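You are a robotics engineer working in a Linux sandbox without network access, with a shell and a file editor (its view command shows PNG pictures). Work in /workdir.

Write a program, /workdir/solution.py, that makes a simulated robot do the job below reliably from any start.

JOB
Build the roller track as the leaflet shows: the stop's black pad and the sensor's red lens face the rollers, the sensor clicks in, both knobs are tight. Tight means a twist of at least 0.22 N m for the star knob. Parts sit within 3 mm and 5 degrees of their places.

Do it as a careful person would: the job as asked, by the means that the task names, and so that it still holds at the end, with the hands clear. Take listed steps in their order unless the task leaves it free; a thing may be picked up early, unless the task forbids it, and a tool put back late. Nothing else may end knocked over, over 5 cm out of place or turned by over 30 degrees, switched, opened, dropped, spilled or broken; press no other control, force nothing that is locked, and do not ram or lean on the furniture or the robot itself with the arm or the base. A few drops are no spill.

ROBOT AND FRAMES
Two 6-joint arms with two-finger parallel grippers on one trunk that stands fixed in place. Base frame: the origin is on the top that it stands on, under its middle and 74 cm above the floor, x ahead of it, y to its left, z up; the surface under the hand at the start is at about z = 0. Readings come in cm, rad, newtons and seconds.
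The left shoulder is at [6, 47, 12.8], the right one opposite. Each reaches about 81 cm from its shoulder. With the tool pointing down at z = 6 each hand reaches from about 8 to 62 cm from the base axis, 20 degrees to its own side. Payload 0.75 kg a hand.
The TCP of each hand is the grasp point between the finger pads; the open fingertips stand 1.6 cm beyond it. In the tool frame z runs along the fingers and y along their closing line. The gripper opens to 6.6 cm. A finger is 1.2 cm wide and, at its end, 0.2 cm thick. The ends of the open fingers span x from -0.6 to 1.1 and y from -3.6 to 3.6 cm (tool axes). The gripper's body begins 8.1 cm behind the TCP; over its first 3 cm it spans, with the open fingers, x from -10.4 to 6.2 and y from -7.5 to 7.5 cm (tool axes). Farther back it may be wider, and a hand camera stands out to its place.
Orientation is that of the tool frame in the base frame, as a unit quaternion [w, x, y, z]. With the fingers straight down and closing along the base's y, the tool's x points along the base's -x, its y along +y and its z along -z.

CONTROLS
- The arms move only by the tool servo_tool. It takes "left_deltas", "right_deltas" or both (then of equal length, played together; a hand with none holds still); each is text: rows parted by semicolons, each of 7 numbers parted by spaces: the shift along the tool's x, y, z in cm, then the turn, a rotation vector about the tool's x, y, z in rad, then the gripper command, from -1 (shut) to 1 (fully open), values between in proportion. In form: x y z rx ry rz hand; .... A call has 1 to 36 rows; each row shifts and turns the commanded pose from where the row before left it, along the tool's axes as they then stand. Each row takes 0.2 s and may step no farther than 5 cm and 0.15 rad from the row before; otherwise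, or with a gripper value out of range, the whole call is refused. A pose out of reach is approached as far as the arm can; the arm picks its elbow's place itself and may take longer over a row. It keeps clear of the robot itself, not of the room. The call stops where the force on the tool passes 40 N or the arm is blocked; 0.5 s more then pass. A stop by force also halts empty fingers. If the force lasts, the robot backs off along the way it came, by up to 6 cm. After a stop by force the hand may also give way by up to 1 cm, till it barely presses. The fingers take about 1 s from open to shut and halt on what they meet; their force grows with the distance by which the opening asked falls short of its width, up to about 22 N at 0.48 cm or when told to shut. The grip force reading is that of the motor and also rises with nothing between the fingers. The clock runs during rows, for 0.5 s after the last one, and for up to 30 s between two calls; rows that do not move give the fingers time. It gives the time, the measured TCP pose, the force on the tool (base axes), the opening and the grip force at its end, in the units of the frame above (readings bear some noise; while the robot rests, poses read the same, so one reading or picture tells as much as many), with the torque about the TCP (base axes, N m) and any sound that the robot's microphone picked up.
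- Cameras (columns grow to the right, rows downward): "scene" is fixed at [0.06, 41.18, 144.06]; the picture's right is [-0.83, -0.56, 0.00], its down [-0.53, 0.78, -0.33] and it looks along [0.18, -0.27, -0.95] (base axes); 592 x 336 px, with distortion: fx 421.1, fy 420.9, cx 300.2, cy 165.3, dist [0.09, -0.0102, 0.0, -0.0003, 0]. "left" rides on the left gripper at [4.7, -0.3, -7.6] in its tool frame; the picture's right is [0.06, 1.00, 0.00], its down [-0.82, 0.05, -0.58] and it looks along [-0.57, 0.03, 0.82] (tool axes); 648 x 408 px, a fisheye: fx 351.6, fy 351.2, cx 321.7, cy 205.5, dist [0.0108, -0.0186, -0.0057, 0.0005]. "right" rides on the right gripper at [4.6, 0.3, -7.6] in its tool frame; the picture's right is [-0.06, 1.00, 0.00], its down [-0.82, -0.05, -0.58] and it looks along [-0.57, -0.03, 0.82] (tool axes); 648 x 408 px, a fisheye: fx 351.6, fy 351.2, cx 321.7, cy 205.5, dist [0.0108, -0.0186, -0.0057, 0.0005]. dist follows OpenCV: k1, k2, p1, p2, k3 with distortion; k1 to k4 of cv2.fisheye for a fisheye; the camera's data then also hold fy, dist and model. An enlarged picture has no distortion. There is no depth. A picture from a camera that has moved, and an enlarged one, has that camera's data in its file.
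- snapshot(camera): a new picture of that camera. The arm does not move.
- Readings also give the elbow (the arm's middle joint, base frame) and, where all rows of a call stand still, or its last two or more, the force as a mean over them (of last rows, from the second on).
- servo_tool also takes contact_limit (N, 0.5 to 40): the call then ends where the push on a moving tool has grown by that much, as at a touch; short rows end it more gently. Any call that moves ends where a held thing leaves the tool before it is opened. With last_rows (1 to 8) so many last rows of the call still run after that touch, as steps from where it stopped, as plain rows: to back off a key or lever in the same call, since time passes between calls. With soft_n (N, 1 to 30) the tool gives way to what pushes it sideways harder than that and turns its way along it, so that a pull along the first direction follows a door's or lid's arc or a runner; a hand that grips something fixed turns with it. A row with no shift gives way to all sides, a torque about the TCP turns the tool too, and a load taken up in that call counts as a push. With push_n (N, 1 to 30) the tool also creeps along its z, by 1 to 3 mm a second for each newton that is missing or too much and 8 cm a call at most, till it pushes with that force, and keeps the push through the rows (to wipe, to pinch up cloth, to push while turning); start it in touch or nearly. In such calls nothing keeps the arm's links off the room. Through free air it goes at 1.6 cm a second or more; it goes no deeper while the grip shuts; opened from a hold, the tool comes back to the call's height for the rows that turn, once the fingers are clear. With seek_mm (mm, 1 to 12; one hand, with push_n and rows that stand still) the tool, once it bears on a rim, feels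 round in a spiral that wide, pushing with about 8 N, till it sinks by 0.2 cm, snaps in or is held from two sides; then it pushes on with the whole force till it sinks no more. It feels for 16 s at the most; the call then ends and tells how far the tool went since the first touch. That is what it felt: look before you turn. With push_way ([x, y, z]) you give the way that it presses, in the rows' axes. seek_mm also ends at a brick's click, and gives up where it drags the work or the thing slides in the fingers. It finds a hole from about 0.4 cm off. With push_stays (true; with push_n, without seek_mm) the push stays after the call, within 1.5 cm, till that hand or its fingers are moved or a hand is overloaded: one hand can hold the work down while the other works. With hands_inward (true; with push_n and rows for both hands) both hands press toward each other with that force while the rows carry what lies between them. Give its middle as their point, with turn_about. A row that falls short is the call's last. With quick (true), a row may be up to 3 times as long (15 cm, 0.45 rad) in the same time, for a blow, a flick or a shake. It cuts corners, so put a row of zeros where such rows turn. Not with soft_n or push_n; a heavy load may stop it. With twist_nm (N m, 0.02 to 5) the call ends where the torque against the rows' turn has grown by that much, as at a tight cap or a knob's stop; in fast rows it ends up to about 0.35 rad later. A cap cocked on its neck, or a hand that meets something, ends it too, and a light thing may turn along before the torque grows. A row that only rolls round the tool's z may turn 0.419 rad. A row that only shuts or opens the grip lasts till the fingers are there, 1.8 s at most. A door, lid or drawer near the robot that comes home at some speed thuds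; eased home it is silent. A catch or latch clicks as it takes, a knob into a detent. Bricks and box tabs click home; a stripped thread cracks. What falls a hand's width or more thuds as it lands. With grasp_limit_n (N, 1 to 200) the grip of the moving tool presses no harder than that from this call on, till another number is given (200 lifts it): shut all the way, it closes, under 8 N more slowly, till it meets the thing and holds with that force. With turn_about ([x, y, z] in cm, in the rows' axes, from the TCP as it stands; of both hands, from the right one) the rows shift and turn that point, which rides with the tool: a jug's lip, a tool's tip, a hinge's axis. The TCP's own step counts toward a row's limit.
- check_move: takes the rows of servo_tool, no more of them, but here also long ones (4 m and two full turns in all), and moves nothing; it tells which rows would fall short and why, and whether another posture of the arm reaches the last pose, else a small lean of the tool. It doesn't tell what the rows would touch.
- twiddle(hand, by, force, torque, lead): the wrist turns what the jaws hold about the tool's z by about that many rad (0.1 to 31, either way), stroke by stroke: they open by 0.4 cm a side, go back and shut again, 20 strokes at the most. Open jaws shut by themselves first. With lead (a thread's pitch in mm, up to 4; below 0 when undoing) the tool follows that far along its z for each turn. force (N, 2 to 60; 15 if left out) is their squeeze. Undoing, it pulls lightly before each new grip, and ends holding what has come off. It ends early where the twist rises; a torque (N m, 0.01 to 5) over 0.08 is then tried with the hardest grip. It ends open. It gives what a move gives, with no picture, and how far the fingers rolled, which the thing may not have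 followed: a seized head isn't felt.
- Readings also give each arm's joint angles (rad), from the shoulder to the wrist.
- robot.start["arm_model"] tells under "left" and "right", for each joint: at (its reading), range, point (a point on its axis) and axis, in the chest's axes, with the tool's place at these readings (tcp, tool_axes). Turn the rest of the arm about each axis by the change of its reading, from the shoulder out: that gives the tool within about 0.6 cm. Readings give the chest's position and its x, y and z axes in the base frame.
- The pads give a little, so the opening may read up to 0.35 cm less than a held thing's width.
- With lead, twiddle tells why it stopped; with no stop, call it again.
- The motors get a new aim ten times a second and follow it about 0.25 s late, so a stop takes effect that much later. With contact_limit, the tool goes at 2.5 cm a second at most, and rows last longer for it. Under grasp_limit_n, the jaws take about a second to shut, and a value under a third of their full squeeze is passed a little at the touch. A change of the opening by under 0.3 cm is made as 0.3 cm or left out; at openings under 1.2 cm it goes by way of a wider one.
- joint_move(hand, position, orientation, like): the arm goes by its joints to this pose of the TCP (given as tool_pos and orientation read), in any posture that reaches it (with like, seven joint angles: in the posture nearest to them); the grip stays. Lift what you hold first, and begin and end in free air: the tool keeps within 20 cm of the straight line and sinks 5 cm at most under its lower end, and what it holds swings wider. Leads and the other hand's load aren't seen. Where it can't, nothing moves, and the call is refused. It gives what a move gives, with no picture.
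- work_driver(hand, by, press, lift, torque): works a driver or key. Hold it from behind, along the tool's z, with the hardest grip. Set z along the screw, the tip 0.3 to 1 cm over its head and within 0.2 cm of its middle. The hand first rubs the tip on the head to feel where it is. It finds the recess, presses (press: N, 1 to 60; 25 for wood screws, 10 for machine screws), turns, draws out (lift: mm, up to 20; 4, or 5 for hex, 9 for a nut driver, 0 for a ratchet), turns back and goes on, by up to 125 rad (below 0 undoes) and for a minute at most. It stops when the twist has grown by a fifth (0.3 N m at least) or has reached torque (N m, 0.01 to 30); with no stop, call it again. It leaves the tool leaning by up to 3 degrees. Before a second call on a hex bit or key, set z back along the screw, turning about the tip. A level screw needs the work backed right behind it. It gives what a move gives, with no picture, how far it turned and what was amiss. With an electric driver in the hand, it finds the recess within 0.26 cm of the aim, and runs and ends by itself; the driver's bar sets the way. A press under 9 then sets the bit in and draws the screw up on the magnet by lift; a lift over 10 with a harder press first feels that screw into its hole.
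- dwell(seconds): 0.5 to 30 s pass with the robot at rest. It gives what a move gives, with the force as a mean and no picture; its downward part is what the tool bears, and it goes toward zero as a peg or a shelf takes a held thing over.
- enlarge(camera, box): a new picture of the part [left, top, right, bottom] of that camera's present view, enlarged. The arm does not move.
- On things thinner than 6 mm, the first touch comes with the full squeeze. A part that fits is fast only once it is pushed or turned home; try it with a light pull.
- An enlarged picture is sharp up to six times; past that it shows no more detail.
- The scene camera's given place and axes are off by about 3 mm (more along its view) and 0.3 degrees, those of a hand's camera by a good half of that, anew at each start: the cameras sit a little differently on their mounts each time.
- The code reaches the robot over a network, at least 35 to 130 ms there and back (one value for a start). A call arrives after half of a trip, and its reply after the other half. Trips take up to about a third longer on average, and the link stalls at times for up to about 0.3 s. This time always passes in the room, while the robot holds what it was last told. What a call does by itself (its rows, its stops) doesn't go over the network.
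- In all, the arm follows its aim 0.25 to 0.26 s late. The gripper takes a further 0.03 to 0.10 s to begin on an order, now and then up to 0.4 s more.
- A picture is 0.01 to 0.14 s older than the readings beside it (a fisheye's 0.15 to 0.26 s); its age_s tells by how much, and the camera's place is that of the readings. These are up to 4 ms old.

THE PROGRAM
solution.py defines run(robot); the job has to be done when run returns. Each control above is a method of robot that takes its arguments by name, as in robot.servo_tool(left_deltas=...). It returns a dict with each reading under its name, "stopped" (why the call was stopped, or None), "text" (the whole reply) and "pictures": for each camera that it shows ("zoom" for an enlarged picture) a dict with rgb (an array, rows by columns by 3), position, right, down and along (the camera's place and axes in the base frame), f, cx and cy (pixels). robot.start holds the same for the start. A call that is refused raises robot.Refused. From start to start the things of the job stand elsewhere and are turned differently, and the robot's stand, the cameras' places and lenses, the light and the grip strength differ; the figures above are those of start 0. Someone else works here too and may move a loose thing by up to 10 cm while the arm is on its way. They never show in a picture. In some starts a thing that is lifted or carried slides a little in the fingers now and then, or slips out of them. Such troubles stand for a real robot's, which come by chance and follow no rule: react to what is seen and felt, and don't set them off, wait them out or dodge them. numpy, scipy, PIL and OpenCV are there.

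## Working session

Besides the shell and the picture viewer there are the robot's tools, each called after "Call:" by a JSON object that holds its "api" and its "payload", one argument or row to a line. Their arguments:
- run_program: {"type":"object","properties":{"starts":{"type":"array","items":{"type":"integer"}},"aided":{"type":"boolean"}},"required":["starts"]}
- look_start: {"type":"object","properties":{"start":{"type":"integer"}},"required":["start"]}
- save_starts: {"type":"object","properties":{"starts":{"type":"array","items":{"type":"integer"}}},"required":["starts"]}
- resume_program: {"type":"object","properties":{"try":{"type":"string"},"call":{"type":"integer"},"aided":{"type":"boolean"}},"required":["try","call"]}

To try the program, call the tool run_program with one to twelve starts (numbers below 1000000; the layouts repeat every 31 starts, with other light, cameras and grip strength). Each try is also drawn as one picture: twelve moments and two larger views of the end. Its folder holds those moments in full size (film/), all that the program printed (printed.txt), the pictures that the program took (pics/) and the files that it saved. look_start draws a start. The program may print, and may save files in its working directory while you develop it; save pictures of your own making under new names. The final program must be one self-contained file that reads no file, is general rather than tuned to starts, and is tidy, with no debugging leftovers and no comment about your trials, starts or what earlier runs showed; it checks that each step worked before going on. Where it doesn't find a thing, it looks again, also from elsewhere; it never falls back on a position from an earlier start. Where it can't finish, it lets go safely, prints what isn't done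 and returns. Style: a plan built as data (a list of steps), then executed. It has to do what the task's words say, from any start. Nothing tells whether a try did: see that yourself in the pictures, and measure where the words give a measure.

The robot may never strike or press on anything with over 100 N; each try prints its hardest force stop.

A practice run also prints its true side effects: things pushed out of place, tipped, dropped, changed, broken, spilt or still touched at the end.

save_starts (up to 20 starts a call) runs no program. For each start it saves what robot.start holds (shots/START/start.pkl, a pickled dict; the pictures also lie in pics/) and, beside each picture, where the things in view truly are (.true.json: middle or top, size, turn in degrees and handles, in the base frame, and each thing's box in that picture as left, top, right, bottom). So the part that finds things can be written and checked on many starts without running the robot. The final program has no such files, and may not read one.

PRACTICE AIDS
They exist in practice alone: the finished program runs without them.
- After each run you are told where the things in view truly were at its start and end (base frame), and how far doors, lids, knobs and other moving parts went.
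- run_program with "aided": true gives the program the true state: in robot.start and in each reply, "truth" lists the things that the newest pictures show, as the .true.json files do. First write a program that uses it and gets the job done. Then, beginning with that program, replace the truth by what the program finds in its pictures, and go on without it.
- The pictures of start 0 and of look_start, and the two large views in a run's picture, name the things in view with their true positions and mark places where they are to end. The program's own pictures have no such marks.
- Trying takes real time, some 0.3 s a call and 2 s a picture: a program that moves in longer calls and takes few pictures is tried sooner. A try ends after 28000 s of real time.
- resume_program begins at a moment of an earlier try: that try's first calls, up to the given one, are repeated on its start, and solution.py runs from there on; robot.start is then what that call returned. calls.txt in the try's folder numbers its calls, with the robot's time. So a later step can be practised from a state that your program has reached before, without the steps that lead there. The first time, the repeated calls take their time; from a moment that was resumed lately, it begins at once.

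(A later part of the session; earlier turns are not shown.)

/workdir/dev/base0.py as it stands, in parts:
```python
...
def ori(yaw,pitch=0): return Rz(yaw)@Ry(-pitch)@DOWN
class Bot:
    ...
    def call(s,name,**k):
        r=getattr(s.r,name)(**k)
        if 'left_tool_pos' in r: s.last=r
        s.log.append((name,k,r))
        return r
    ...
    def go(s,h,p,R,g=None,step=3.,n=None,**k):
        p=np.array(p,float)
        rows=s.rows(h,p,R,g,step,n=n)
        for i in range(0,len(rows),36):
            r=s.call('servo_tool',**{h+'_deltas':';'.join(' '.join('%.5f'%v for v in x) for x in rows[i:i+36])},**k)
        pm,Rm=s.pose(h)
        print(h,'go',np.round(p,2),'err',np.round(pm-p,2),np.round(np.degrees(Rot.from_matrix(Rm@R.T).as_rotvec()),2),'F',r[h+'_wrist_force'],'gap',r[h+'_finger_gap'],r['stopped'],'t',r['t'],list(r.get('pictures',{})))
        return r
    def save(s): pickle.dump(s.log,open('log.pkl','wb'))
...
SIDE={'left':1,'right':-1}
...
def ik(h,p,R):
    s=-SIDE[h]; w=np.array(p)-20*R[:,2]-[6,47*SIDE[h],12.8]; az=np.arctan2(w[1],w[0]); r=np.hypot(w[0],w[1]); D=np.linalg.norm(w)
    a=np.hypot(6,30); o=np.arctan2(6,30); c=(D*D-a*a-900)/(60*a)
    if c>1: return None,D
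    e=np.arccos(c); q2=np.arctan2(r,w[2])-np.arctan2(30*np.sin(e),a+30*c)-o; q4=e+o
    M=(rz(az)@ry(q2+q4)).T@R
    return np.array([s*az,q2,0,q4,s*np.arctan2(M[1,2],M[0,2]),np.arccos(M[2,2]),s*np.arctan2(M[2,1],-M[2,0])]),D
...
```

View /workdir/pics/a.png

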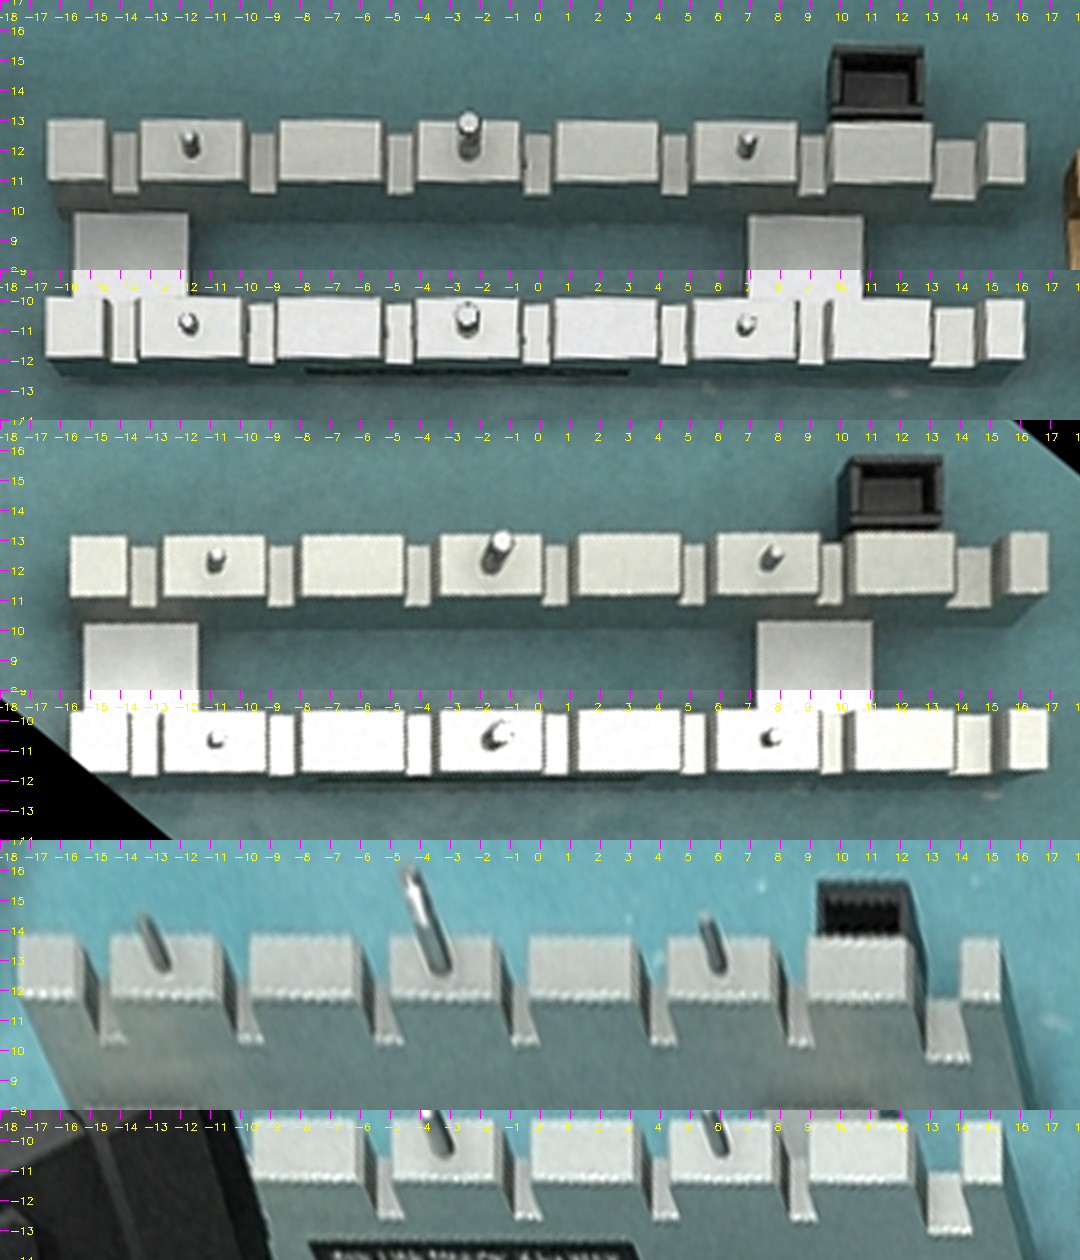

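```bash
mkdir -p /workdir/src; cd /workdir/src; cat > a_geometry.py <<'EOF'
import itertools

import cv2
import numpy as np
from scipy.optimize import least_squares, minimize
from scipy.spatial import ConvexHull
from scipy.spatial.transform import Rotation

# --------------------------------------------------------------------------------------
# Poses: 4 x 4 matrices, lengths in cm, angles in rad
# --------------------------------------------------------------------------------------

DEG = np.pi / 180
UP = np.array([0.0, 0.0, 1.0])


def pose(position=(0, 0, 0), rotation=None):
    T = np.eye(4)
    T[:3, 3] = position
    if rotation is not None:
        T[:3, :3] = rotation
    return T


def turn(vector):
    return Rotation.from_rotvec(np.array(vector, float)).as_matrix()


def turn_vector(R):
    return Rotation.from_matrix(R[:3, :3]).as_rotvec()


def rot_x(a):
    c, s = np.cos(a), np.sin(a)
    return np.array([[1, 0, 0], [0, c, -s], [0, s, c]])


def rot_y(a):
    c, s = np.cos(a), np.sin(a)
    return np.array([[c, 0, s], [0, 1, 0], [-s, 0, c]])


def rot_z(a):
    c, s = np.cos(a), np.sin(a)
    return np.array([[c, -s, 0], [s, c, 0], [0, 0, 1]])


def flat(x, y, yaw, z=0.0):
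    return pose((x, y, z), rot_z(yaw))


def heading(T):
    return np.arctan2(T[1, 0], T[0, 0])


def inverse(T):
    return pose(-T[:3, :3].T @ T[:3, 3], T[:3, :3].T)


def apply(T, points):
    return np.asarray(points, float) @ T[:3, :3].T + T[:3, 3]


def nudge(six):
    return pose(six[:3], turn(six[3:]))


def difference(A, B):
    """The shift and turn, in A's axes, that lead from A to B."""
    D = inverse(A) @ B
    return np.r_[D[:3, 3], turn_vector(D)]


def shifted(T, by):
    return pose(T[:3, 3] + by, T[:3, :3])


def raised(T, by):
    return shifted(T, UP * by)


def between(A, B, share):
    return A @ nudge(difference(A, B) * share)


def unit(v):
    return v / (np.linalg.norm(v, axis=-1, keepdims=True) + 1e-12)


def wrap(angle, period=2 * np.pi):
    return (angle + period / 2) % period - period / 2


# --------------------------------------------------------------------------------------
# Shapes: unions of convex solids, with points sampled along their edges
# --------------------------------------------------------------------------------------

def box(xs, ys, zs):
    return np.array(list(itertools.product(xs, ys, zs)), float)


def prism(profile, ys):
    """An x-z profile drawn out along y."""
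    return np.array([(x, y, z) for x, z in profile for y in ys], float)


def lathe(profile, axis=2, at=(0, 0, 0), sides=24):
    """A profile of (place on the axis, radius) turned about a coordinate axis."""
    a = (np.arange(sides) + 0.5) * 2 * np.pi / sides
    rings = [np.c_[r * np.cos(a), r * np.sin(a), np.full(sides, h)] for h, r in profile]
    return np.roll(np.vstack(rings), axis - 2, axis=1) + at


class Solid:
    """A convex solid. Its looks name the colour feature in which it stands out."""

    def __init__(self, points, looks=None, hole=False):
        self.points, self.looks, self.hole = points, looks, hole
        self.hull = ConvexHull(points)
        self.planes = np.unique(self.hull.equations.round(6), axis=0)
        self.centre = (points.max(0) + points.min(0)) / 2
        self.radius = np.linalg.norm(points - self.centre, axis=1).max()

    def depth(self, points):
        """How far the points lie inside; below zero outside."""
        return -(points @ self.planes[:, :3].T + self.planes[:, 3]).max(axis=1)

    def edges(self):
        hull = self.hull
        for i, (corners, others) in enumerate(zip(hull.simplices, hull.neighbors)):
            for k, j in enumerate(others):
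                a, b = hull.equations[i, :3], hull.equations[j, :3]
                if j > i and a @ b < 0.9999:
                    yield self.points[np.delete(corners, k)], a, b

    def blocks(self, points, eye):
        """Which lines of sight from the points to the eye pass through the solid."""
        start = points @ self.planes[:, :3].T + self.planes[:, 3] + 0.015
        slope = (self.planes[:, :3] @ eye + self.planes[:, 3] + 0.015) - start
        cut = -start / np.where(np.abs(slope) < 1e-9, 1e-9, slope)
        enter = np.where(slope < -1e-9, cut, 0).max(axis=1)
        leave = np.where(slope < -1e-9, 1, cut).min(axis=1)
        return np.maximum(enter, 0) < np.minimum(leave, 1)


class Shape:
    def __init__(self, solids, spacing=0.3):
        self.solids = [s for s in solids if not s.hole]
        self.corners = np.vstack([s.points for s in self.solids])
        rows, looks = [], []
        for solid in solids:
            for (p, q), a, b in solid.edges() if solid.looks else ():
                length = np.linalg.norm(q - p)
                if solid.hole and max(a[2], b[2]) < 0.99:
                    continue
                count = max(1, int(length / spacing + 0.37))
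                for share in (np.arange(count) + 0.5) / count:
                    rows.append(np.r_[p + share * (q - p), (q - p) / length, a, b,
                                      length / count, solid.hole])
                    looks.append(solid.looks)
        rows, looks = np.array(rows).reshape(-1, 14), np.array(looks)
        keep = np.ones(len(rows), bool)
        P, A, B, hole = rows[:, :3], rows[:, 6:9], rows[:, 9:12], rows[:, 13] > 0
        sharp = (A * B).sum(1) < 0.9
        for solid in self.solids:
            for out, inside in ((A, B), (B, A)):
                keep &= hole | ~sharp | (solid.depth(P + 0.02 * (out - inside)) < 0)
            keep &= hole | (solid.depth(P + 0.02 * (A + B)) < 0)
        self.at, self.along, self.a, self.b = P[keep], rows[keep, 3:6], A[keep], B[keep]
        self.length, self.hole, self.sharp, self.looks = rows[keep, 12], hole[keep], sharp[keep], looks[keep]

    def blocks(self, points, eye):
        hidden = np.zeros(len(points), bool)
        way = unit(points - eye)
        for solid in self.solids:
            near = np.linalg.norm(np.cross(solid.centre - eye, way), axis=1) < solid.radius
            near &= ~hidden
            if near.any():
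                hidden[near] = solid.blocks(points[near], eye)
        return hidden


EOF
cat > /workdir/dev/pmodels.py <<'EOF'
# parametric models for measuring
PAR=dict(H=4.0,yi=10.4,yo=12.4,x0=-14.0,x1=18.5,pitch=4.6,sw=0.45,ch=0.15,chz=0.2,sz=2.55,sx=16.3,ssw=0.68,sch=0.2,ssz=2.2,
 dx=9.2,dr=0.25,dh=5.1,dt=4.85,dtr=0.16,tr=0.35,th=6.4,tt=6.2,ttr=0.28,c0=-13.7,c1=-9.7,c2=9.5,c3=13.5,cz=1.1,cz0=0.3,
 kx0=12.3,kx1=15.3,ky0=12.75,ky1=15.2,kz=3.8,kz0=0.5,kwx=0.35,kwy=0.35,
 cx=8.2,cyi=10.3,cyo=12.2,cH=2.6,cp=5.6,csw=0.47,cch=0.15,cb=0.6,cby=12.2,cbx=8.2,csz=1.8,
 rr=1.15,rl=9.6,rc=10.05,rcr=0.85,ra=0.4,rt=11.8,
 gl=12.8,gw=1.0,gh=1.6,gx=9.2,gr=0.33,gR=0.45,
 st0=-0.6,st1=0.6,sl=12.4,sh=5.0,sth=1.1,stl=10.2,pt=1.1,pl=9.0,pz0=2.8,pz1=4.4,
 ex=1.1,ey=0.7,eh=4.2,es=0.6,er=0.4,ez=3.3,
 nR=1.7,nr=1.42,nz=1.1,nh=2.5,nhr=0.95)
def frame_solids(p):
    S=[]; H=p['H']
    cuts=[(p['pitch']*(k-2.5),p['sw'],p['ch'],p['sz']) for k in range(6)]+[(p['sx'],p['ssw'],p['sch'],p['ssz'])]
    for s in (1,-1):
        ys=(s*p['yi'],s*p['yo']); left=(p['x0'],0)
        for x,w,c,z in cuts+[(p['x1'],0,0,None)]:
            a,ca=left; b=x-w
            S.append(Solid(prism([(a,0.1),(b,0.1),(b,H-c*p['chz']/.15),(b-c,H),(a+ca,H),(a,H-ca*p['chz']/.15)],ys),'top'))
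            if z: S.append(Solid(box((x-w,x+w),ys,(0.1,z)),'top'))
            left=(x+w,c)
        y=s*(p['yi']+p['yo'])/2
        for x in (-p['dx'],p['dx']): S.append(Solid(lathe([(H,p['dr']),(p['dt'],p['dr']),(p['dh'],p['dtr'])],2,(x,y,0),16),'any'))
        S.append(Solid(lathe([(H,p['tr']),(p['tt'],p['tr']),(p['th'],p['ttr'])],2,(0,y,0),16),'any'))
    for a,b in ((p['c0'],p['c1']),(p['c2'],p['c3'])): S.append(Solid(box((a,b),(-p['yi'],p['yi']),(p['cz0'],p['cz'])),'top'))
    S.append(Solid(box((p['kx0'],p['kx1']),(p['ky0'],p['ky1']),(p['kz0'],p['kz'])),'dark'))
    return S
def cradle_solids(p):
    S=[Solid(box((-p['cbx'],p['cbx']),(-p['cby'],p['cby']),(0,p['cb'])),'wood')]; H=p['cH']
    for s in (1,-1):
        ys=(s*p['cyi'],s*p['cyo']); left=(-p['cx'],0)
        for x,w,c in [(k*p['cp'],p['csw'],p['cch']) for k in(-1,0,1)]+[(p['cx'],0,0)]:
            a,ca=left; b=x-w
            S.append(Solid(prism([(a,p['cb']),(b,p['cb']),(b,H-c),(b-c,H),(a+ca,H),(a,H-ca)],ys),'wood'))
            if w: S.append(Solid(box((x-w,x+w),ys,(p['cb'],p['csz']))))
            left=(x+w,c)
    return S
def roller_solids(p):
    return [Solid(lathe([(-p['rc'],p['rcr']),(-p['rl'],p['rr']),(p['rl'],p['rr']),(p['rc'],p['rcr'])],1,sides=32),'any'),Solid(lathe([(-p['rt'],p['ra']),(p['rt'],p['ra'])],1,sides=16),'any')]
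def rail_solids(p):
    return [Solid(box((-p['gl'],p['gl']),(-p['gw'],p['gw']),(0,p['gh'])),'yellow')]+[Solid(lathe([(0,r),(p['gh'],r)],2,(x,0,0),16),'yellow',True) for x,r in((-p['gx'],p['gr']),(0,p['gR']),(p['gx'],p['gr']))]
def stop_solids(p):
    xs=(p['st0'],p['st1'])
    return [Solid(box(xs,(-p['sl'],p['sl']),(p['sth'],p['sh'])),'red'),Solid(box(xs,(-p['stl'],p['stl']),(0,p['sth'])),'red'),Solid(box((-p['pt'],p['st0']),(-p['pl'],p['pl']),(p['pz0'],p['pz1'])),'dark')]
def sensor_solids(p):
    return [Solid(box((-p['ex'],p['ex']),(-p['ey'],p['ey']),(0,p['eh'])),'blue'),Solid(lathe([(p['ey'],p['er']),(p['ey']+p['es'],p['er'])],1,(0,0,p['ez']),16),'any')]
EOF
cat > /workdir/src/c_vision.py <<'EOF'
# --------------------------------------------------------------------------------------
# Pictures, and fitting shapes to the edges in them
# --------------------------------------------------------------------------------------

# The mix of red, green and blue in which a surface is brighter than what is around it.
FEATURES = {"top": (1.0, 0, 0), "wood": (1.0, 0, -0.7), "yellow": (0.5, 0.5, -1.0),
            "red": (1.0, -1.0, 0), "blue": (-0.5, -1.0, 1.5), "dark": (-0.3, -0.7, 0)}


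class View:
    """A picture; `mount` is the camera's pose on its carrier (a hand, or the room)."""

    def __init__(self, picture, mount=None):
        self.rgb = np.asarray(picture["rgb"])[..., :3]
        self.focus = np.array([picture["f"], picture.get("fy", picture["f"])])
        self.centre = np.array([picture["cx"], picture["cy"]], float)
        self.fisheye = picture.get("model") == "fisheye"
        self.dist = list(picture.get("dist") or [0] * 5)
        axes = np.array([picture["right"], picture["down"], picture["along"]]).T
        self.given = pose(picture["position"], Rotation.from_matrix(axes).as_matrix())
        self.mount = self.given if mount is None else mount
        self.size = np.array(self.rgb.shape[1::-1])
        self.image = cv2.GaussianBlur(self.rgb.astype(np.float32), (0, 0), 0.7)

    def pixels(self, X):
        """Where points given in the camera's axes show in the picture."""
        k = self.dist
        if self.fisheye:
            r = np.hypot(X[..., 0], X[..., 1]) + 1e-9
            t = np.minimum(np.arctan2(r, X[..., 2]), 1.2)
            t2 = t * t
            u = X[..., :2] * (t * (1 + t2 * (k[0] + t2 * (k[1] + t2 * (k[2] + t2 * k[3])))) / r)[..., None]
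        else:
            u = X[..., :2] / np.maximum(X[..., 2:], 1e-3)
            r2 = np.minimum((u * u).sum(-1, keepdims=True), 3.0)
            u = u * (1 + r2 * (k[0] + r2 * k[1]))
        return u * self.focus + self.centre

    def rays(self, pixels):
        """Directions, in the camera's axes, of the lines of sight through the pixels."""
        goal = (np.asarray(pixels, float) - self.centre) / self.focus
        u = goal.copy()
        for _ in range(15):
            r = np.linalg.norm(u, axis=-1, keepdims=True) + 1e-9
            X = np.concatenate([u * np.sin(r) / r, np.cos(r)] if self.fisheye else [u, np.ones_like(r)], -1)
            u = u + goal - (self.pixels(X) - self.centre) / self.focus
        return unit(X)

    def inside(self, pixels, margin=3):
        return ((pixels > margin) & (pixels < self.size - 1 - margin)).all(axis=-1)

    def colours(self, pixels):
        shape = pixels.shape[:-1]
        grid = pixels.astype(np.float32).reshape(shape[0], -1, 2)
        found = cv2.remap(self.image, grid[..., 0], grid[..., 1], cv2.INTER_LINEAR, borderMode=cv2.BORDER_REPLICATE)
        return found.reshape(shape + (3,))


class Edges:
    """The edge points of a shape that show in a view, and the way across each of them."""

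    def __init__(self, view, shape, in_camera, blockers, up):
        eye = inverse(in_camera)[:3, 3]
        sight = unit(eye - shape.at)
        see_a, see_b = (shape.a * sight).sum(1), (shape.b * sight).sum(1)
        rank_a = np.where(see_a > 0.08, shape.a @ up, -9)
        rank_b = np.where(see_b > 0.08, shape.b @ up, -9)
        outline = (see_a > 0) != (see_b > 0)
        first = np.where(outline, see_a > 0, rank_a > rank_b)[:, None]
        face, other = np.where(first, shape.a, shape.b), np.where(first, shape.b, shape.a)
        level = face @ up > 0.9
        keep = outline | (shape.sharp & level & (np.minimum(see_a, see_b) > 0))
        keep &= (shape.looks != "top") | level
        keep &= (shape.looks != "dark") | outline
        X = apply(in_camera, shape.at)
        keep &= (X[:, 2] > 0.3 * np.linalg.norm(X, axis=1)) & view.inside(view.pixels(X))
        index = np.flatnonzero(keep)
        index = index[~shape.blocks(shape.at[index], eye)]
        for blocker, place in blockers:
            back = inverse(place)
            index = index[~blocker.blocks(apply(back, X[index]), back[:3, 3])]
        self.view, self.at, self.looks = view, shape.at[index], shape.looks[index]
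        X, R = X[index], in_camera[:3, :3]
        self.pixels = view.pixels(X)
        step = view.pixels(X + 0.01 * shape.along[index] @ R.T) - self.pixels
        self.across = unit(step[:, ::-1] * [1, -1])
        inward = np.where(shape.sharp[index, None], np.cross(face[index], shape.along[index]), -face[index])
        inward *= np.where(shape.sharp[index], -np.sign((inward * other[index]).sum(1)), 1)[:, None]
        side = ((view.pixels(X + 0.01 * inward @ R.T) - self.pixels) * self.across).sum(1)
        self.across *= (np.sign(side) * np.where(shape.hole[index], -1, 1))[:, None]
        self.share = np.minimum(np.linalg.norm(step, axis=1) * 100 * shape.length[index] / 5, 1.5)
        self.mix = np.array([FEATURES.get(name, (0, 0, 0)) for name in self.looks]).reshape(-1, 3)

    def __len__(self):
        return len(self.at)

    def contrast(self, change):
        """How well changes of colour across the edges suit their looks."""
        signed = (change * self.mix[:, None]).sum(-1)
        return np.where((self.looks == "any")[:, None], np.linalg.norm(change, axis=-1) * 0.6, signed)

    def search(self, reach):
        """For each point the nearest clear edge: how far across it lies, and its strength."""
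        steps = np.arange(-reach - 2, reach + 2.1, 0.5)
        line = self.view.colours(self.pixels[:, None] + steps[:, None] * self.across[:, None])
        strength = self.contrast((line[:, 4:] - line[:, :-4]) / 2)
        middle, places = strength[:, 1:-1], steps[3:-3]
        peak = (middle >= strength[:, :-2]) & (middle > strength[:, 2:]) & (middle > 2.5)
        merit = np.where(peak, np.sqrt(np.abs(middle)) * np.exp(-0.5 * (places / reach) ** 2), 0)
        best, each = merit.argmax(1), np.arange(len(self))
        a, b, c = (strength[each, best + k] for k in range(3))
        offset = places[best] + 0.25 * (a - c) / np.minimum(a - 2 * b + c, -1e-6)
        found = merit[each, best] > 0
        return np.where(found, offset, 0), np.where(found, b, 0)


EOF
cat > /workdir/dev/load.py <<'EOF'
import glob,json,pickle,sys,os,time
for _f in os.environ.get('PARTS','a_geometry c_vision').split(): exec(compile(open(f'/workdir/src/{_f}.py').read(),f'/workdir/src/{_f}.py','exec'))
exec(open('/workdir/dev/pmodels.py').read())
np.set_printoptions(precision=2,suppress=True,linewidth=170)
def loadpic(run,n):
    d=sorted(glob.glob(f'/workdir/runs/{run}*'))[0]; f=sorted(glob.glob(f'{d}/pics/{int(n):03d}_*.png'))[0]
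    c=json.load(open(f[:-3]+'json')); c['rgb']=cv2.imread(f)[...,::-1].copy(); return c
def q2R(q): return Rotation.from_quat([q[1],q[2],q[3],q[0]]).as_matrix()
def overlay(view,edges,scale=2,search=2):
    im=cv2.resize(view.rgb,None,fx=scale,fy=scale,interpolation=cv2.INTER_CUBIC)
    for e in edges:
        if not len(e): continue
        o,s=e.search(search)
        for p,n,oo,ss in zip(e.pixels,e.across,o,s):
            c=(0,255,0) if ss>0 and abs(oo)<1 else (255,0,255) if ss==0 else (255,128,0)
            cv2.circle(im,tuple(int(v) for v in ((p+.5)*scale-.5)*16),14,c,-1,cv2.LINE_AA,4)
    return im
def show(ims,cols=2,out='a'):
    w=max(i.shape[1] for i in ims); h=max(i.shape[0] for i in ims); M=np.zeros((h*((len(ims)+cols-1)//cols),w*cols,3),np.uint8)
    for k,i in enumerate(ims): M[k//cols*h:k//cols*h+i.shape[0],k%cols*w:k%cols*w+i.shape[1]]=i
    cv2.imwrite(f'/workdir/pics/{out}.png',M[...,::-1])
EOF
cd /workdir; python3 - <<'EOF'
exec(open('/workdir/dev/load.py').read())
t=time.time(); F=Shape(frame_solids(PAR)); print(time.time()-t,len(F.at))
T=flat(28.9,3.7,-82*DEG)@pose((-2.25,-1.4,0))
ims=[]
for n in (24,30,35,77):
    v=View(loadpic('004',n)); t=time.time(); e=Edges(v,F,inverse(v.given)@T,[],UP); print(len(e),time.time()-t); ims.append(overlay(v,[e],1.4))
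show(ims)
EOF
```

```text
0.11877846717834473 3028
480 0.0037660598754882812
899 0.004625082015991211
485 0.003358602523803711
513 0.003336191177368164
```

View /workdir/pics/a.png

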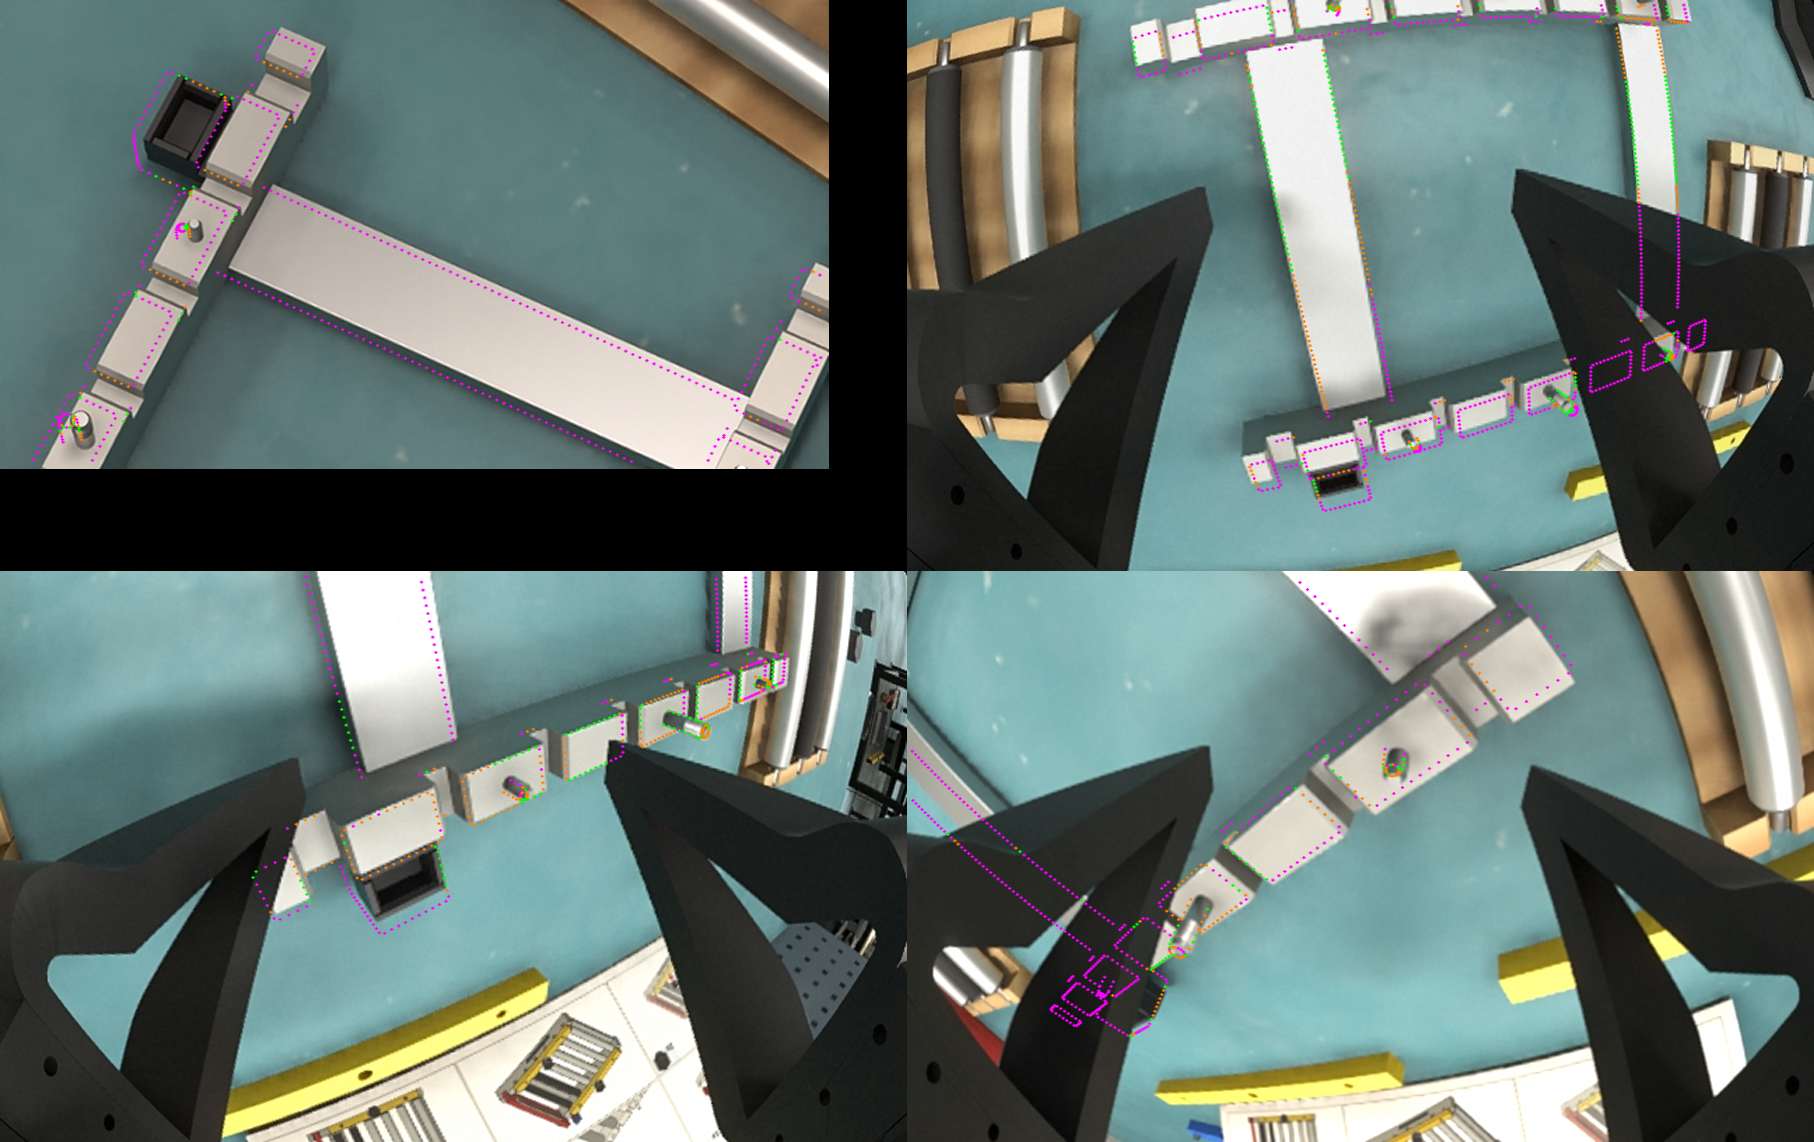

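```bash
cd /workdir/src; cat >> c_vision.py <<'EOF'
class Thing:
    """A shape at a pose: in the room, or in the tool's axes while `hand` holds it."""

    def __init__(self, name, shape, place, spread=(0, 0, 0, 0, 0, 0)):
        self.name, self.shape, self.pose, self.hand = name, shape, place, None
        self.spread = np.array(spread, float)
        self.seated = False


class Fit:
    """Brings the things' edges onto those in the views, by moving the things and the carrier.

    `spread` is a square root of the covariance of the carrier's pose, in its own axes; each
    thing may move by its own spread. `others` only hide what lies behind them.
    """

    def __init__(self, views, carrier, spread, things, others=()):
        self.views, self.things, self.others = views, list(things), list(others)
        self.start = [carrier] + [t.pose for t in self.things]
        self.root = np.zeros((6 * len(self.start),) * 2)
        for k, s in enumerate([spread] + [t.spread for t in self.things]):
            self.root[6 * k:6 * k + 6, 6 * k:6 * k + 6] = s if np.ndim(s) == 2 else np.diag(s)
        self.x = np.zeros(len(self.root))

    @property
    def poses(self):
        steps = (self.root @ self.x).reshape(-1, 6)
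        return [T @ nudge(step) for T, step in zip(self.start, steps)]

    @property
    def carrier(self):
        return self.poses[0]

    def pose_of(self, thing):
        return self.poses[1 + self.things.index(thing)]

    def edges(self):
        """Yields each thing's edges in each view, and how their pixels move with the unknowns."""
        carrier, *places = self.poses
        bodies = list(zip(self.things + self.others, places + [t.pose for t in self.others]))
        for view in self.views:
            on_hand, in_room = inverse(view.mount), inverse(carrier @ view.mount)
            seen = [(t.shape, (on_hand if t.hand else in_room) @ place) for t, place in bodies]
            for k, thing in enumerate(self.things):
                T = seen[k][1]
                edges = Edges(view, thing.shape, T, seen[:k] + seen[k + 1:], T[:3, :3].T @ in_room[:3, 2])
                if not len(edges):
                    continue
                X = apply(T, edges.at)
                slope = np.stack([(view.pixels(X + d) - edges.pixels) * 1e3 for d in np.eye(3) * 1e-3], -1)
                J = np.zeros((len(X), 2, len(self.x)))
                own = slope @ T[:3, :3]
                J[:, :, 6 * k + 6:6 * k + 12] = np.dstack([own, np.cross(edges.at[:, None], own)])
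                if not thing.hand:
                    own = slope @ view.mount[:3, :3].T
                    J[:, :, :6] = -np.dstack([own, np.cross(apply(view.mount, X)[:, None], own)])
                yield thing, edges, J @ self.root

    def refine(self, reaches=(6, 4, 3, 2, 2)):
        for reach in reaches:
            rows = [(np.einsum("ni,nij->nj", e.across, J), *e.search(reach), e.share) for _, e, J in self.edges()]
            if not rows:
                break
            J, offset, strength, share = map(np.concatenate, zip(*rows))
            base = share * np.minimum(strength / 10, 1)
            step = np.zeros(len(self.x))
            for width in np.geomspace(reach, max(0.6, reach / 5), 5):
                weight = base / (1 + ((offset - J @ step) / width) ** 2) ** 2
                self.information = (J.T * weight) @ J + np.eye(len(step))
                step = np.linalg.solve(self.information, J.T @ (weight * offset) - self.x)
            self.x = self.x + step
        return self.rate()

    def rate(self):
        """Notes for each thing how much edge should show, and what share of it does."""
        shown, met = dict.fromkeys(self.things, 1e-6), dict.fromkeys(self.things, 0.0)
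        for thing, edges, _ in self.edges():
            offset, strength = edges.search(2)
            shown[thing] += edges.share.sum()
            met[thing] += edges.share @ (np.minimum(strength / 6, 1) * np.exp(-0.5 * (offset / 1.2) ** 2))
        self.shown, self.match = shown, {t: met[t] / shown[t] for t in shown}
        self.score = sum(met.values()) - 0.4 * sum(shown.values()) - 0.5 * self.x @ self.x
        return self

    def guesses(self, count):
        """The most promising values of the unknowns, from a grid over their main effects."""
        parts = [(e, J) for _, e, J in self.edges() if e.view is self.views[0]]
        if not parts:
            return []
        pixels, across, mix, share = (np.concatenate([getattr(e, n) for e, _ in parts])
                                      for n in ("pixels", "across", "mix", "share"))
        J = np.concatenate([J for _, J in parts])
        pick = np.searchsorted(np.cumsum(share), (np.arange(160) + 0.5) / 160 * share.sum())
        pixels, across, mix, J = pixels[pick], across[pick], mix[pick], J[pick]
        _, sizes, ways = np.linalg.svd(J.reshape(-1, J.shape[2]) / np.sqrt(len(J)), full_matrices=False)
        pitch = 2.5
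        while np.prod(2 * (3 * sizes[:4] // pitch) + 1) > 30000:
            pitch *= 1.1
        axes = [np.arange(-n, n + 1) * pitch / (s + 1e-9) for s in sizes[:4] for n in [3 * s // pitch]]
        grid = np.stack(np.meshgrid(*axes), -1).reshape(-1, 4)
        grid = grid[(grid ** 2).sum(1) < 13] @ ways[:4]
        view = self.views[0]
        soft = cv2.GaussianBlur(view.image, (0, 0), 0.55 * pitch)
        slopes = [cv2.Sobel(soft, cv2.CV_32F, *d, borderType=cv2.BORDER_REPLICATE) * pitch / 8 for d in ((1, 0), (0, 1))]
        merit = -0.5 * (grid ** 2).sum(1)
        for p, n, m, j in zip(pixels, across, mix, J):
            at = p + grid @ j.T
            col, row = np.clip(at + 0.5, 0, view.size - 1).astype(int).T
            change, aside = (slopes[0][row, col] * a + slopes[1][row, col] * b for a, b in (n, (n[1], -n[0])))
            if m.any():
                value = change @ m - 0.7 * np.abs(aside @ m)
            else:
                value = 0.4 * (np.linalg.norm(change, axis=1) - np.linalg.norm(aside, axis=1))
            merit += np.where(view.inside(at), np.clip(value / 25, -0.3, 1), 0.15)
        best = []
        while len(best) < count and merit.max() > -np.inf:
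            best.append(grid[merit.argmax()])
            merit[np.linalg.norm((grid - best[-1]) @ ways[:4].T * sizes[:4], axis=1) < 2.2 * pitch] = -np.inf
        return [self.x + step for step in best]

    def solve(self, count=3):
        tries = []
        for x in [self.x] + self.guesses(count):
            self.x = x
            tries.append((self.refine((7, 5, 3, 2)).score, self.x))
        self.x = max(tries, key=lambda t: t[0])[1]
        return self.refine((3, 2, 2))


EOF
cd /workdir; cat > solution.py <<'EOF'
import sys; sys.path.insert(0,'/workdir/dev')
from base0 import *
import builtins, base0
base0.print=lambda *a,**k:None
def run(robot):
    b=Bot(robot)
    T=[t for t in robot.start['truth'] if t['name']=='track frame'][0]; c=np.array(T['centre'])
    rng=np.random.default_rng(int(c[0]*10))
    park={'left':([30,40,25],ori(0)),'right':([30,-38,25],ori(0))}
    for h in park: b.go(h,*park[h])
    r=b.call('snapshot',camera='scene')
    for h in park:
        for g in (.5,0,-.4,-1,1):
            b.go(h,*park[h],g=g); b.call('dwell',seconds=.7); b.call('snapshot',camera=h)
        b.go(h,[c[0],c[1]+10*SIDE[h],16],ori(0))
        n=0; prev=np.array([c[0],c[1]+10*SIDE[h],16]); pyaw=0
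        while n<30:
            p=c+[rng.uniform(-10,12),rng.uniform(-14,14),rng.uniform(7,14)]; yaw=rng.uniform(-130,130)
            d=p-[6,47*SIDE[h],0]; az=np.arctan2(d[1],d[0]); ax=np.array([np.sin(az),-np.cos(az),0])
            R=Rot.from_rotvec(ax*np.radians(rng.uniform(-5,25))+rng.normal(0,.1,3)).as_matrix()@ori(yaw)
            q,D=ik(h,p,R)
            if q is None or D>59.5 or abs(q[6])>2.7 or abs(yaw-pyaw)>120: continue
            v=R@[-.57,0,.82]; g=p+R@[4.6,0,-7.6]; g=g+v*(3-g[2])/v[2]
            if np.linalg.norm(g[:2]-c[:2])>15 or (p+R@[-10,0,-10])[0]<12: continue
            r=b.go(h,p,R)
            if r['stopped'] or 'out of reach' in r['text']: b.cmd[h]=b.pose(h)
            b.call('dwell',seconds=.5); b.call('snapshot',camera=h); n+=1; pyaw=yaw
            if n%3==0: b.call('enlarge',camera=h,box=[160,40,480,360])
        b.go(h,[c[0],c[1]+15*SIDE[h],20],ori(0)); b.go(h,*park[h])
    b.save()
EOF
```

```text
(no output)
```

Call:
{"api": "run_program", "payload": {
  "starts": [3,4,12],
  "aided": true
}}

```text
start 3: the program ran to its end; ended at 252 s after 239 calls; force stops 0; side effects: none; picture: runs/006_start3/film.png
truly, at the start (base frame, cm): track frame middle [33.4, 2.1, 3.2], turned -91.0 degrees; steel roller middle [36.9, 36.5, 2.2], turned -96.0 degrees; steel roller middle [31.7, -19.2, 2.2], turned -88.0 degrees; steel roller middle [35.8, 25.3, 2.2], turned -96.0 degrees; steel roller middle [32.1, -30.4, 2.2], turned -88.0 degrees; brake roller middle [36.4, 30.9, 2.2], turned -96.0 degrees; brake roller middle [31.9, -24.8, 2.2], turned -88.0 degrees; end stop middle [34.6, -47.3, 2.5], turned -83.0 degrees; guide rail middle [54.3, 26.2, 0.8], turned -85.0 degrees; guide rail middle [54.5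, -7.2, 0.8], turned -95.0 degrees; star knob middle [37.5, 51.8, 1.3], turned -20.0 degrees; star knob middle [62.7, 37.5, 1.3], turned 93.0 degrees; photo sensor middle [56.2, -29.4, 1.0], turned 133.0 degrees; roller cradle middle [31.9, -24.9, 1.3], turned -88.0 degrees; roller cradle middle [36.3, 30.8, 1.3], turned -96.0 degrees; leaflet middle [68.7, -2.6, 13.3], turned -92.0 degrees
truly, at the end (base frame, cm): track frame middle [33.4, 2.1, 3.2], turned -91.0 degrees; steel roller middle [36.9, 36.5, 2.2], turned -96.0 degrees; steel roller middle [31.7, -19.2, 2.2], turned -88.0 degrees; steel roller middle [35.8, 25.3, 2.2], turned -96.0 degrees; steel roller middle [32.1, -30.4, 2.2], turned -88.0 degrees; brake roller middle [36.4, 30.9, 2.2], turned -96.0 degrees; brake roller middle [31.9, -24.8, 2.2], turned -88.0 degrees; end stop middle [34.6, -47.3, 2.5], turned -83.0 degrees; guide rail middle [54.3, 26.2, 0.8], turned -85.0 degrees; guide rail middle [54.5, -7.2, 0.8], turned -95.0 degrees; star knob middle [37.5, 51.8, 1.3], turned -20.0 degrees; star knob middle [62.7, 37.5, 1.3], turned 93.0 degrees; photo sensor middle [56.2, -29.4, 1.0], turned 133.0 degrees; roller cradle middle [36.3, 30.8, 1.3], turned -96.0 degrees; roller cradle middle [31.9, -24.9, 1.3], turned -88.0 degrees

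start 4: the program ran to its end; ended at 251 s after 239 calls; force stops 0; side effects: none; picture: runs/006_start4/film.png
truly, at the start (base frame, cm): track frame middle [27.4, -6.7, 3.2], turned -162.0 degrees; steel roller middle [23.0, 27.3, 2.2], turned -90.0 degrees; steel roller middle [35.2, -31.7, 2.2], turned -83.0 degrees; steel roller middle [22.9, 16.1, 2.2], turned -90.0 degrees; steel roller middle [36.5, -42.9, 2.2], turned -83.0 degrees; brake roller middle [22.9, 21.7, 2.2], turned -90.0 degrees; brake roller middle [35.8, -37.3, 2.2], turned -83.0 degrees; end stop middle [30.6, -55.2, 2.5], turned 78.0 degrees; guide rail middle [54.0, 15.2, 0.8], turned -86.0 degrees; guide rail middle [53.3, -24.8, 0.8], turned -85.0 degrees; star knob middle [48.6, 42.8, 1.3], turned 67.0 degrees; star knob middle [38.5, 41.8, 1.3], turned 121.0 degrees; photo sensor middle [64.5, -35.4, 1.0], turned -84.0 degrees; roller cradle middle [35.8, -37.4, 1.3], turned -83.0 degrees; roller cradle middle [22.9, 21.6, 1.3], turned -90.0 degrees
truly, at the end (base frame, cm): track frame middle [27.4, -6.7, 3.2], turned -162.0 degrees; steel roller middle [23.0, 27.3, 2.2], turned -90.0 degrees; steel roller middle [35.2, -31.7, 2.2], turned -83.0 degrees; steel roller middle [22.9, 16.1, 2.2], turned -90.0 degrees; steel roller middle [36.5, -42.9, 2.2], turned -83.0 degrees; brake roller middle [22.9, 21.7, 2.2], turned -90.0 degrees; brake roller middle [35.8, -37.3, 2.2], turned -83.0 degrees; end stop middle [30.6, -55.2, 2.5], turned 78.0 degrees; guide rail middle [54.0, 15.2, 0.8], turned -86.0 degrees; guide rail middle [53.3, -24.8, 0.8], turned -85.0 degrees; star knob middle [48.6, 42.8, 1.3], turned 67.0 degrees; star knob middle [38.5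, 41.8, 1.3], turned 121.0 degrees; photo sensor middle [64.5, -35.4, 1.0], turned -84.0 degrees; roller cradle middle [35.8, -37.4, 1.3], turned -83.0 degrees; roller cradle middle [22.9, 21.6, 1.3], turned -90.0 degrees

start 12: the program ran to its end; ended at 250 s after 239 calls; force stops 0; side effects: none; picture: runs/006_start12/film.png
truly, at the start (base frame, cm): track frame middle [26.1, -8.4, 3.2], turned -5.0 degrees; steel roller middle [27.9, 26.9, 2.2], turned -86.0 degrees; steel roller middle [32.4, -29.7, 2.2], turned -82.0 degrees; steel roller middle [28.7, 15.8, 2.2], turned -86.0 degrees; steel roller middle [34.0, -40.8, 2.2], turned -82.0 degrees; brake roller middle [28.3, 21.4, 2.2], turned -86.0 degrees; brake roller middle [33.2, -35.3, 2.2], turned -82.0 degrees; end stop middle [30.0, -51.0, 2.5], turned -74.0 degrees; guide rail middle [51.2, 11.7, 0.8], turned -73.0 degrees; guide rail middle [55.7, -19.2, 0.8], turned -88.0 degrees; star knob middle [25.0, 40.6, 1.3], turned 118.0 degrees; star knob middle [43.8, 34.4, 1.3], turned 25.0 degrees; photo sensor middle [53.7, -43.6, 1.0], turned 22.0 degrees; roller cradle middle [33.2, -35.3, 1.3], turned -82.0 degrees; roller cradle middle [28.3, 21.3, 1.3], turned -86.0 degrees; leaflet middle [69.2, -11.5, 13.3], turned -90.0 degrees
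truly, at the end (base frame, cm): track frame middle [26.1, -8.4, 3.2], turned -5.0 degrees; steel roller middle [27.9, 26.9, 2.2], turned -86.0 degrees; steel roller middle [32.4, -29.7, 2.2], turned -82.0 degrees; steel roller middle [28.7, 15.8, 2.2], turned -86.0 degrees; steel roller middle [34.0, -40.8, 2.2], turned -82.0 degrees; brake roller middle [28.3, 21.4, 2.2], turned -86.0 degrees; brake roller middle [33.2, -35.3, 2.2], turned -82.0 degrees; end stop middle [30.0, -51.0, 2.5], turned -74.0 degrees; guide rail middle [51.2, 11.7, 0.8], turned -73.0 degrees; guide rail middle [55.7, -19.2, 0.8], turned -88.0 degrees; star knob middle [25.0, 40.6, 1.3], turned 118.0 degrees; star knob middle [43.8, 34.4, 1.3], turned 25.0 degrees; photo sensor middle [53.7, -43.6, 1.0], turned 22.0 degrees; roller cradle middle [33.2, -35.3, 1.3], turned -82.0 degrees; roller cradle middle [28.3, 21.3, 1.3], turned -86.0 degrees
```

```bash
cd /workdir; python3 - <<'EOF'
exec(open('/workdir/dev/load.py').read())
L=pickle.load(open('runs/006_start3/log.pkl','rb'))
ims=[]
for i,(n,k,r) in enumerate(L):
    if n=='snapshot' and k['camera']=='left' and len(ims)<5:
        print(i,L[i-1][2]['left_finger_gap'],L[i-1][2]['left_finger_force']); im=(255*(r['pictures']['left']['rgb']/255)**.55).astype(np.uint8)
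        for x in range(0,648,50): cv2.line(im,(x,0),(x,6),(255,0,0)); cv2.putText(im,str(x),(x,16),0,.35,(255,0,0))
        for y in range(0,408,50): cv2.line(im,(0,y),(6,y),(255,0,0)); cv2.putText(im,str(y),(8,y+4),0,.35,(255,0,0))
        ims.append(im)
show([ims[4],ims[0],ims[1],ims[3]])
EOF
```

```text
5 5.0 0.1
8 3.3 0.0
11 2.0 0.1
14 0.0 25.6
17 6.6 0.0
```

View /workdir/pics/a.png

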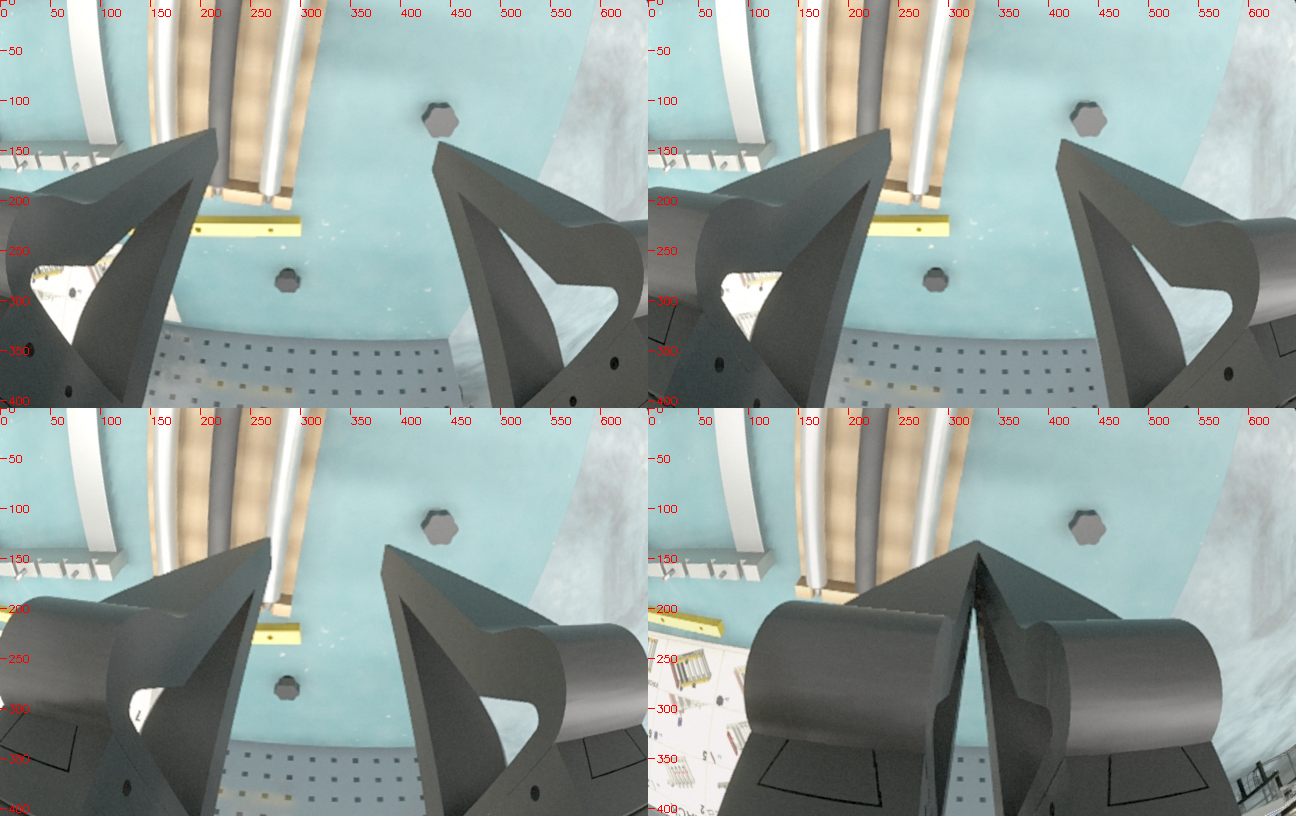

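```bash
cd /workdir; python3 - <<'EOF'
exec(open('/workdir/dev/load.py').read())
for st in (3,4,12):
  L=pickle.load(open(f'runs/006_start{st}/log.pkl','rb'))
  for h in ('left','right'):
    ms=[]
    for i,(n,k,r) in enumerate(L):
        if n=='snapshot' and k['camera']==h:
            p=L[i-1][2]; T=pose(p[h+'_tool_pos'],q2R(p[h+'_orientation'])); v=View(r['pictures'][h]); M=inverse(T)@v.given; ms.append(np.r_[M[:3,3],turn_vector(M)/DEG])
    ms=np.array(ms); print(st,h,ms.mean(0),ms.std(0))
L=pickle.load(open('runs/006_start3/log.pkl','rb'))
v=View(L[17][2]['pictures']['left']); p=L[16][2]; M=inverse(pose(p['left_tool_pos'],q2R(p['left_orientation'])))@v.given
def ray(u): return M[:3,:3]@v.rays(np.array(u,float))
o=M[:3,3]
def tri(obs):
    A=[];b=[]
    for g,u in obs:
        d=ray(u); P=np.eye(3)-np.outer(d,d); A.append(P); b.append(P@(o+[0,g/2,0]))
    return np.linalg.lstsq(np.vstack(A),np.concatenate(b),rcond=None)[0]
print(tri([(6.6,(216,128)),(5,(242,128)),(3.3,(270,130)),(0,(328,133))]))
print(tri([(6.6,(218,156)),(5,(243,157)),(3.3,(271,158)),(0,(330,160))]))
def line(obs):
    N=[];c=[]
    for g,u,w in obs:
        n=unit(np.cross(ray(u),ray(w))); N.append(n); c.append(n@(o+[0,g/2,0]))
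    N=np.array(N);c=np.array(c)
    for z in (1.6,0,-3,-5,-7): print('  ',z,np.linalg.lstsq(N[:,:2],c-N[:,2]*z,rcond=None)[0])
line([(6.6,(218,156),(140,408)),(5,(243,157),(172,408)),(3.3,(271,158),(212,408)),(0,(330,160),(297,408))])
print();line([(6.6,(209,128),(35,190)),(5,(235,128),(65,191)),(3.3,(263,130),(100,193)),(0,(322,134),(196,197))])
print('knuckle',tri([(5,(95,203)),(3.3,(155,208)),(0,(296,208))]),tri([(3.3,(35,190)),(0,(140,194))]),tri([(5,(40,290)),(3.3,(107,298)),(0,(279,305))]),tri([(6.6,(30,350)),(5,(71,365)),(3.3,(126,380))]))
EOF
```

```text
Traceback (most recent call last):
  File "<stdin>", line 8, in <module>
  File "/workdir/src/c_vision.py", line 18, in __init__
    self.dist = list(picture.get("dist") or [0] * 5)
                     ^^^^^^^^^^^^^^^^^^^^^^^^^^^^^^
ValueError: The truth value of an array with more than one element is ambiguous. Use a.any() or a.all()
```

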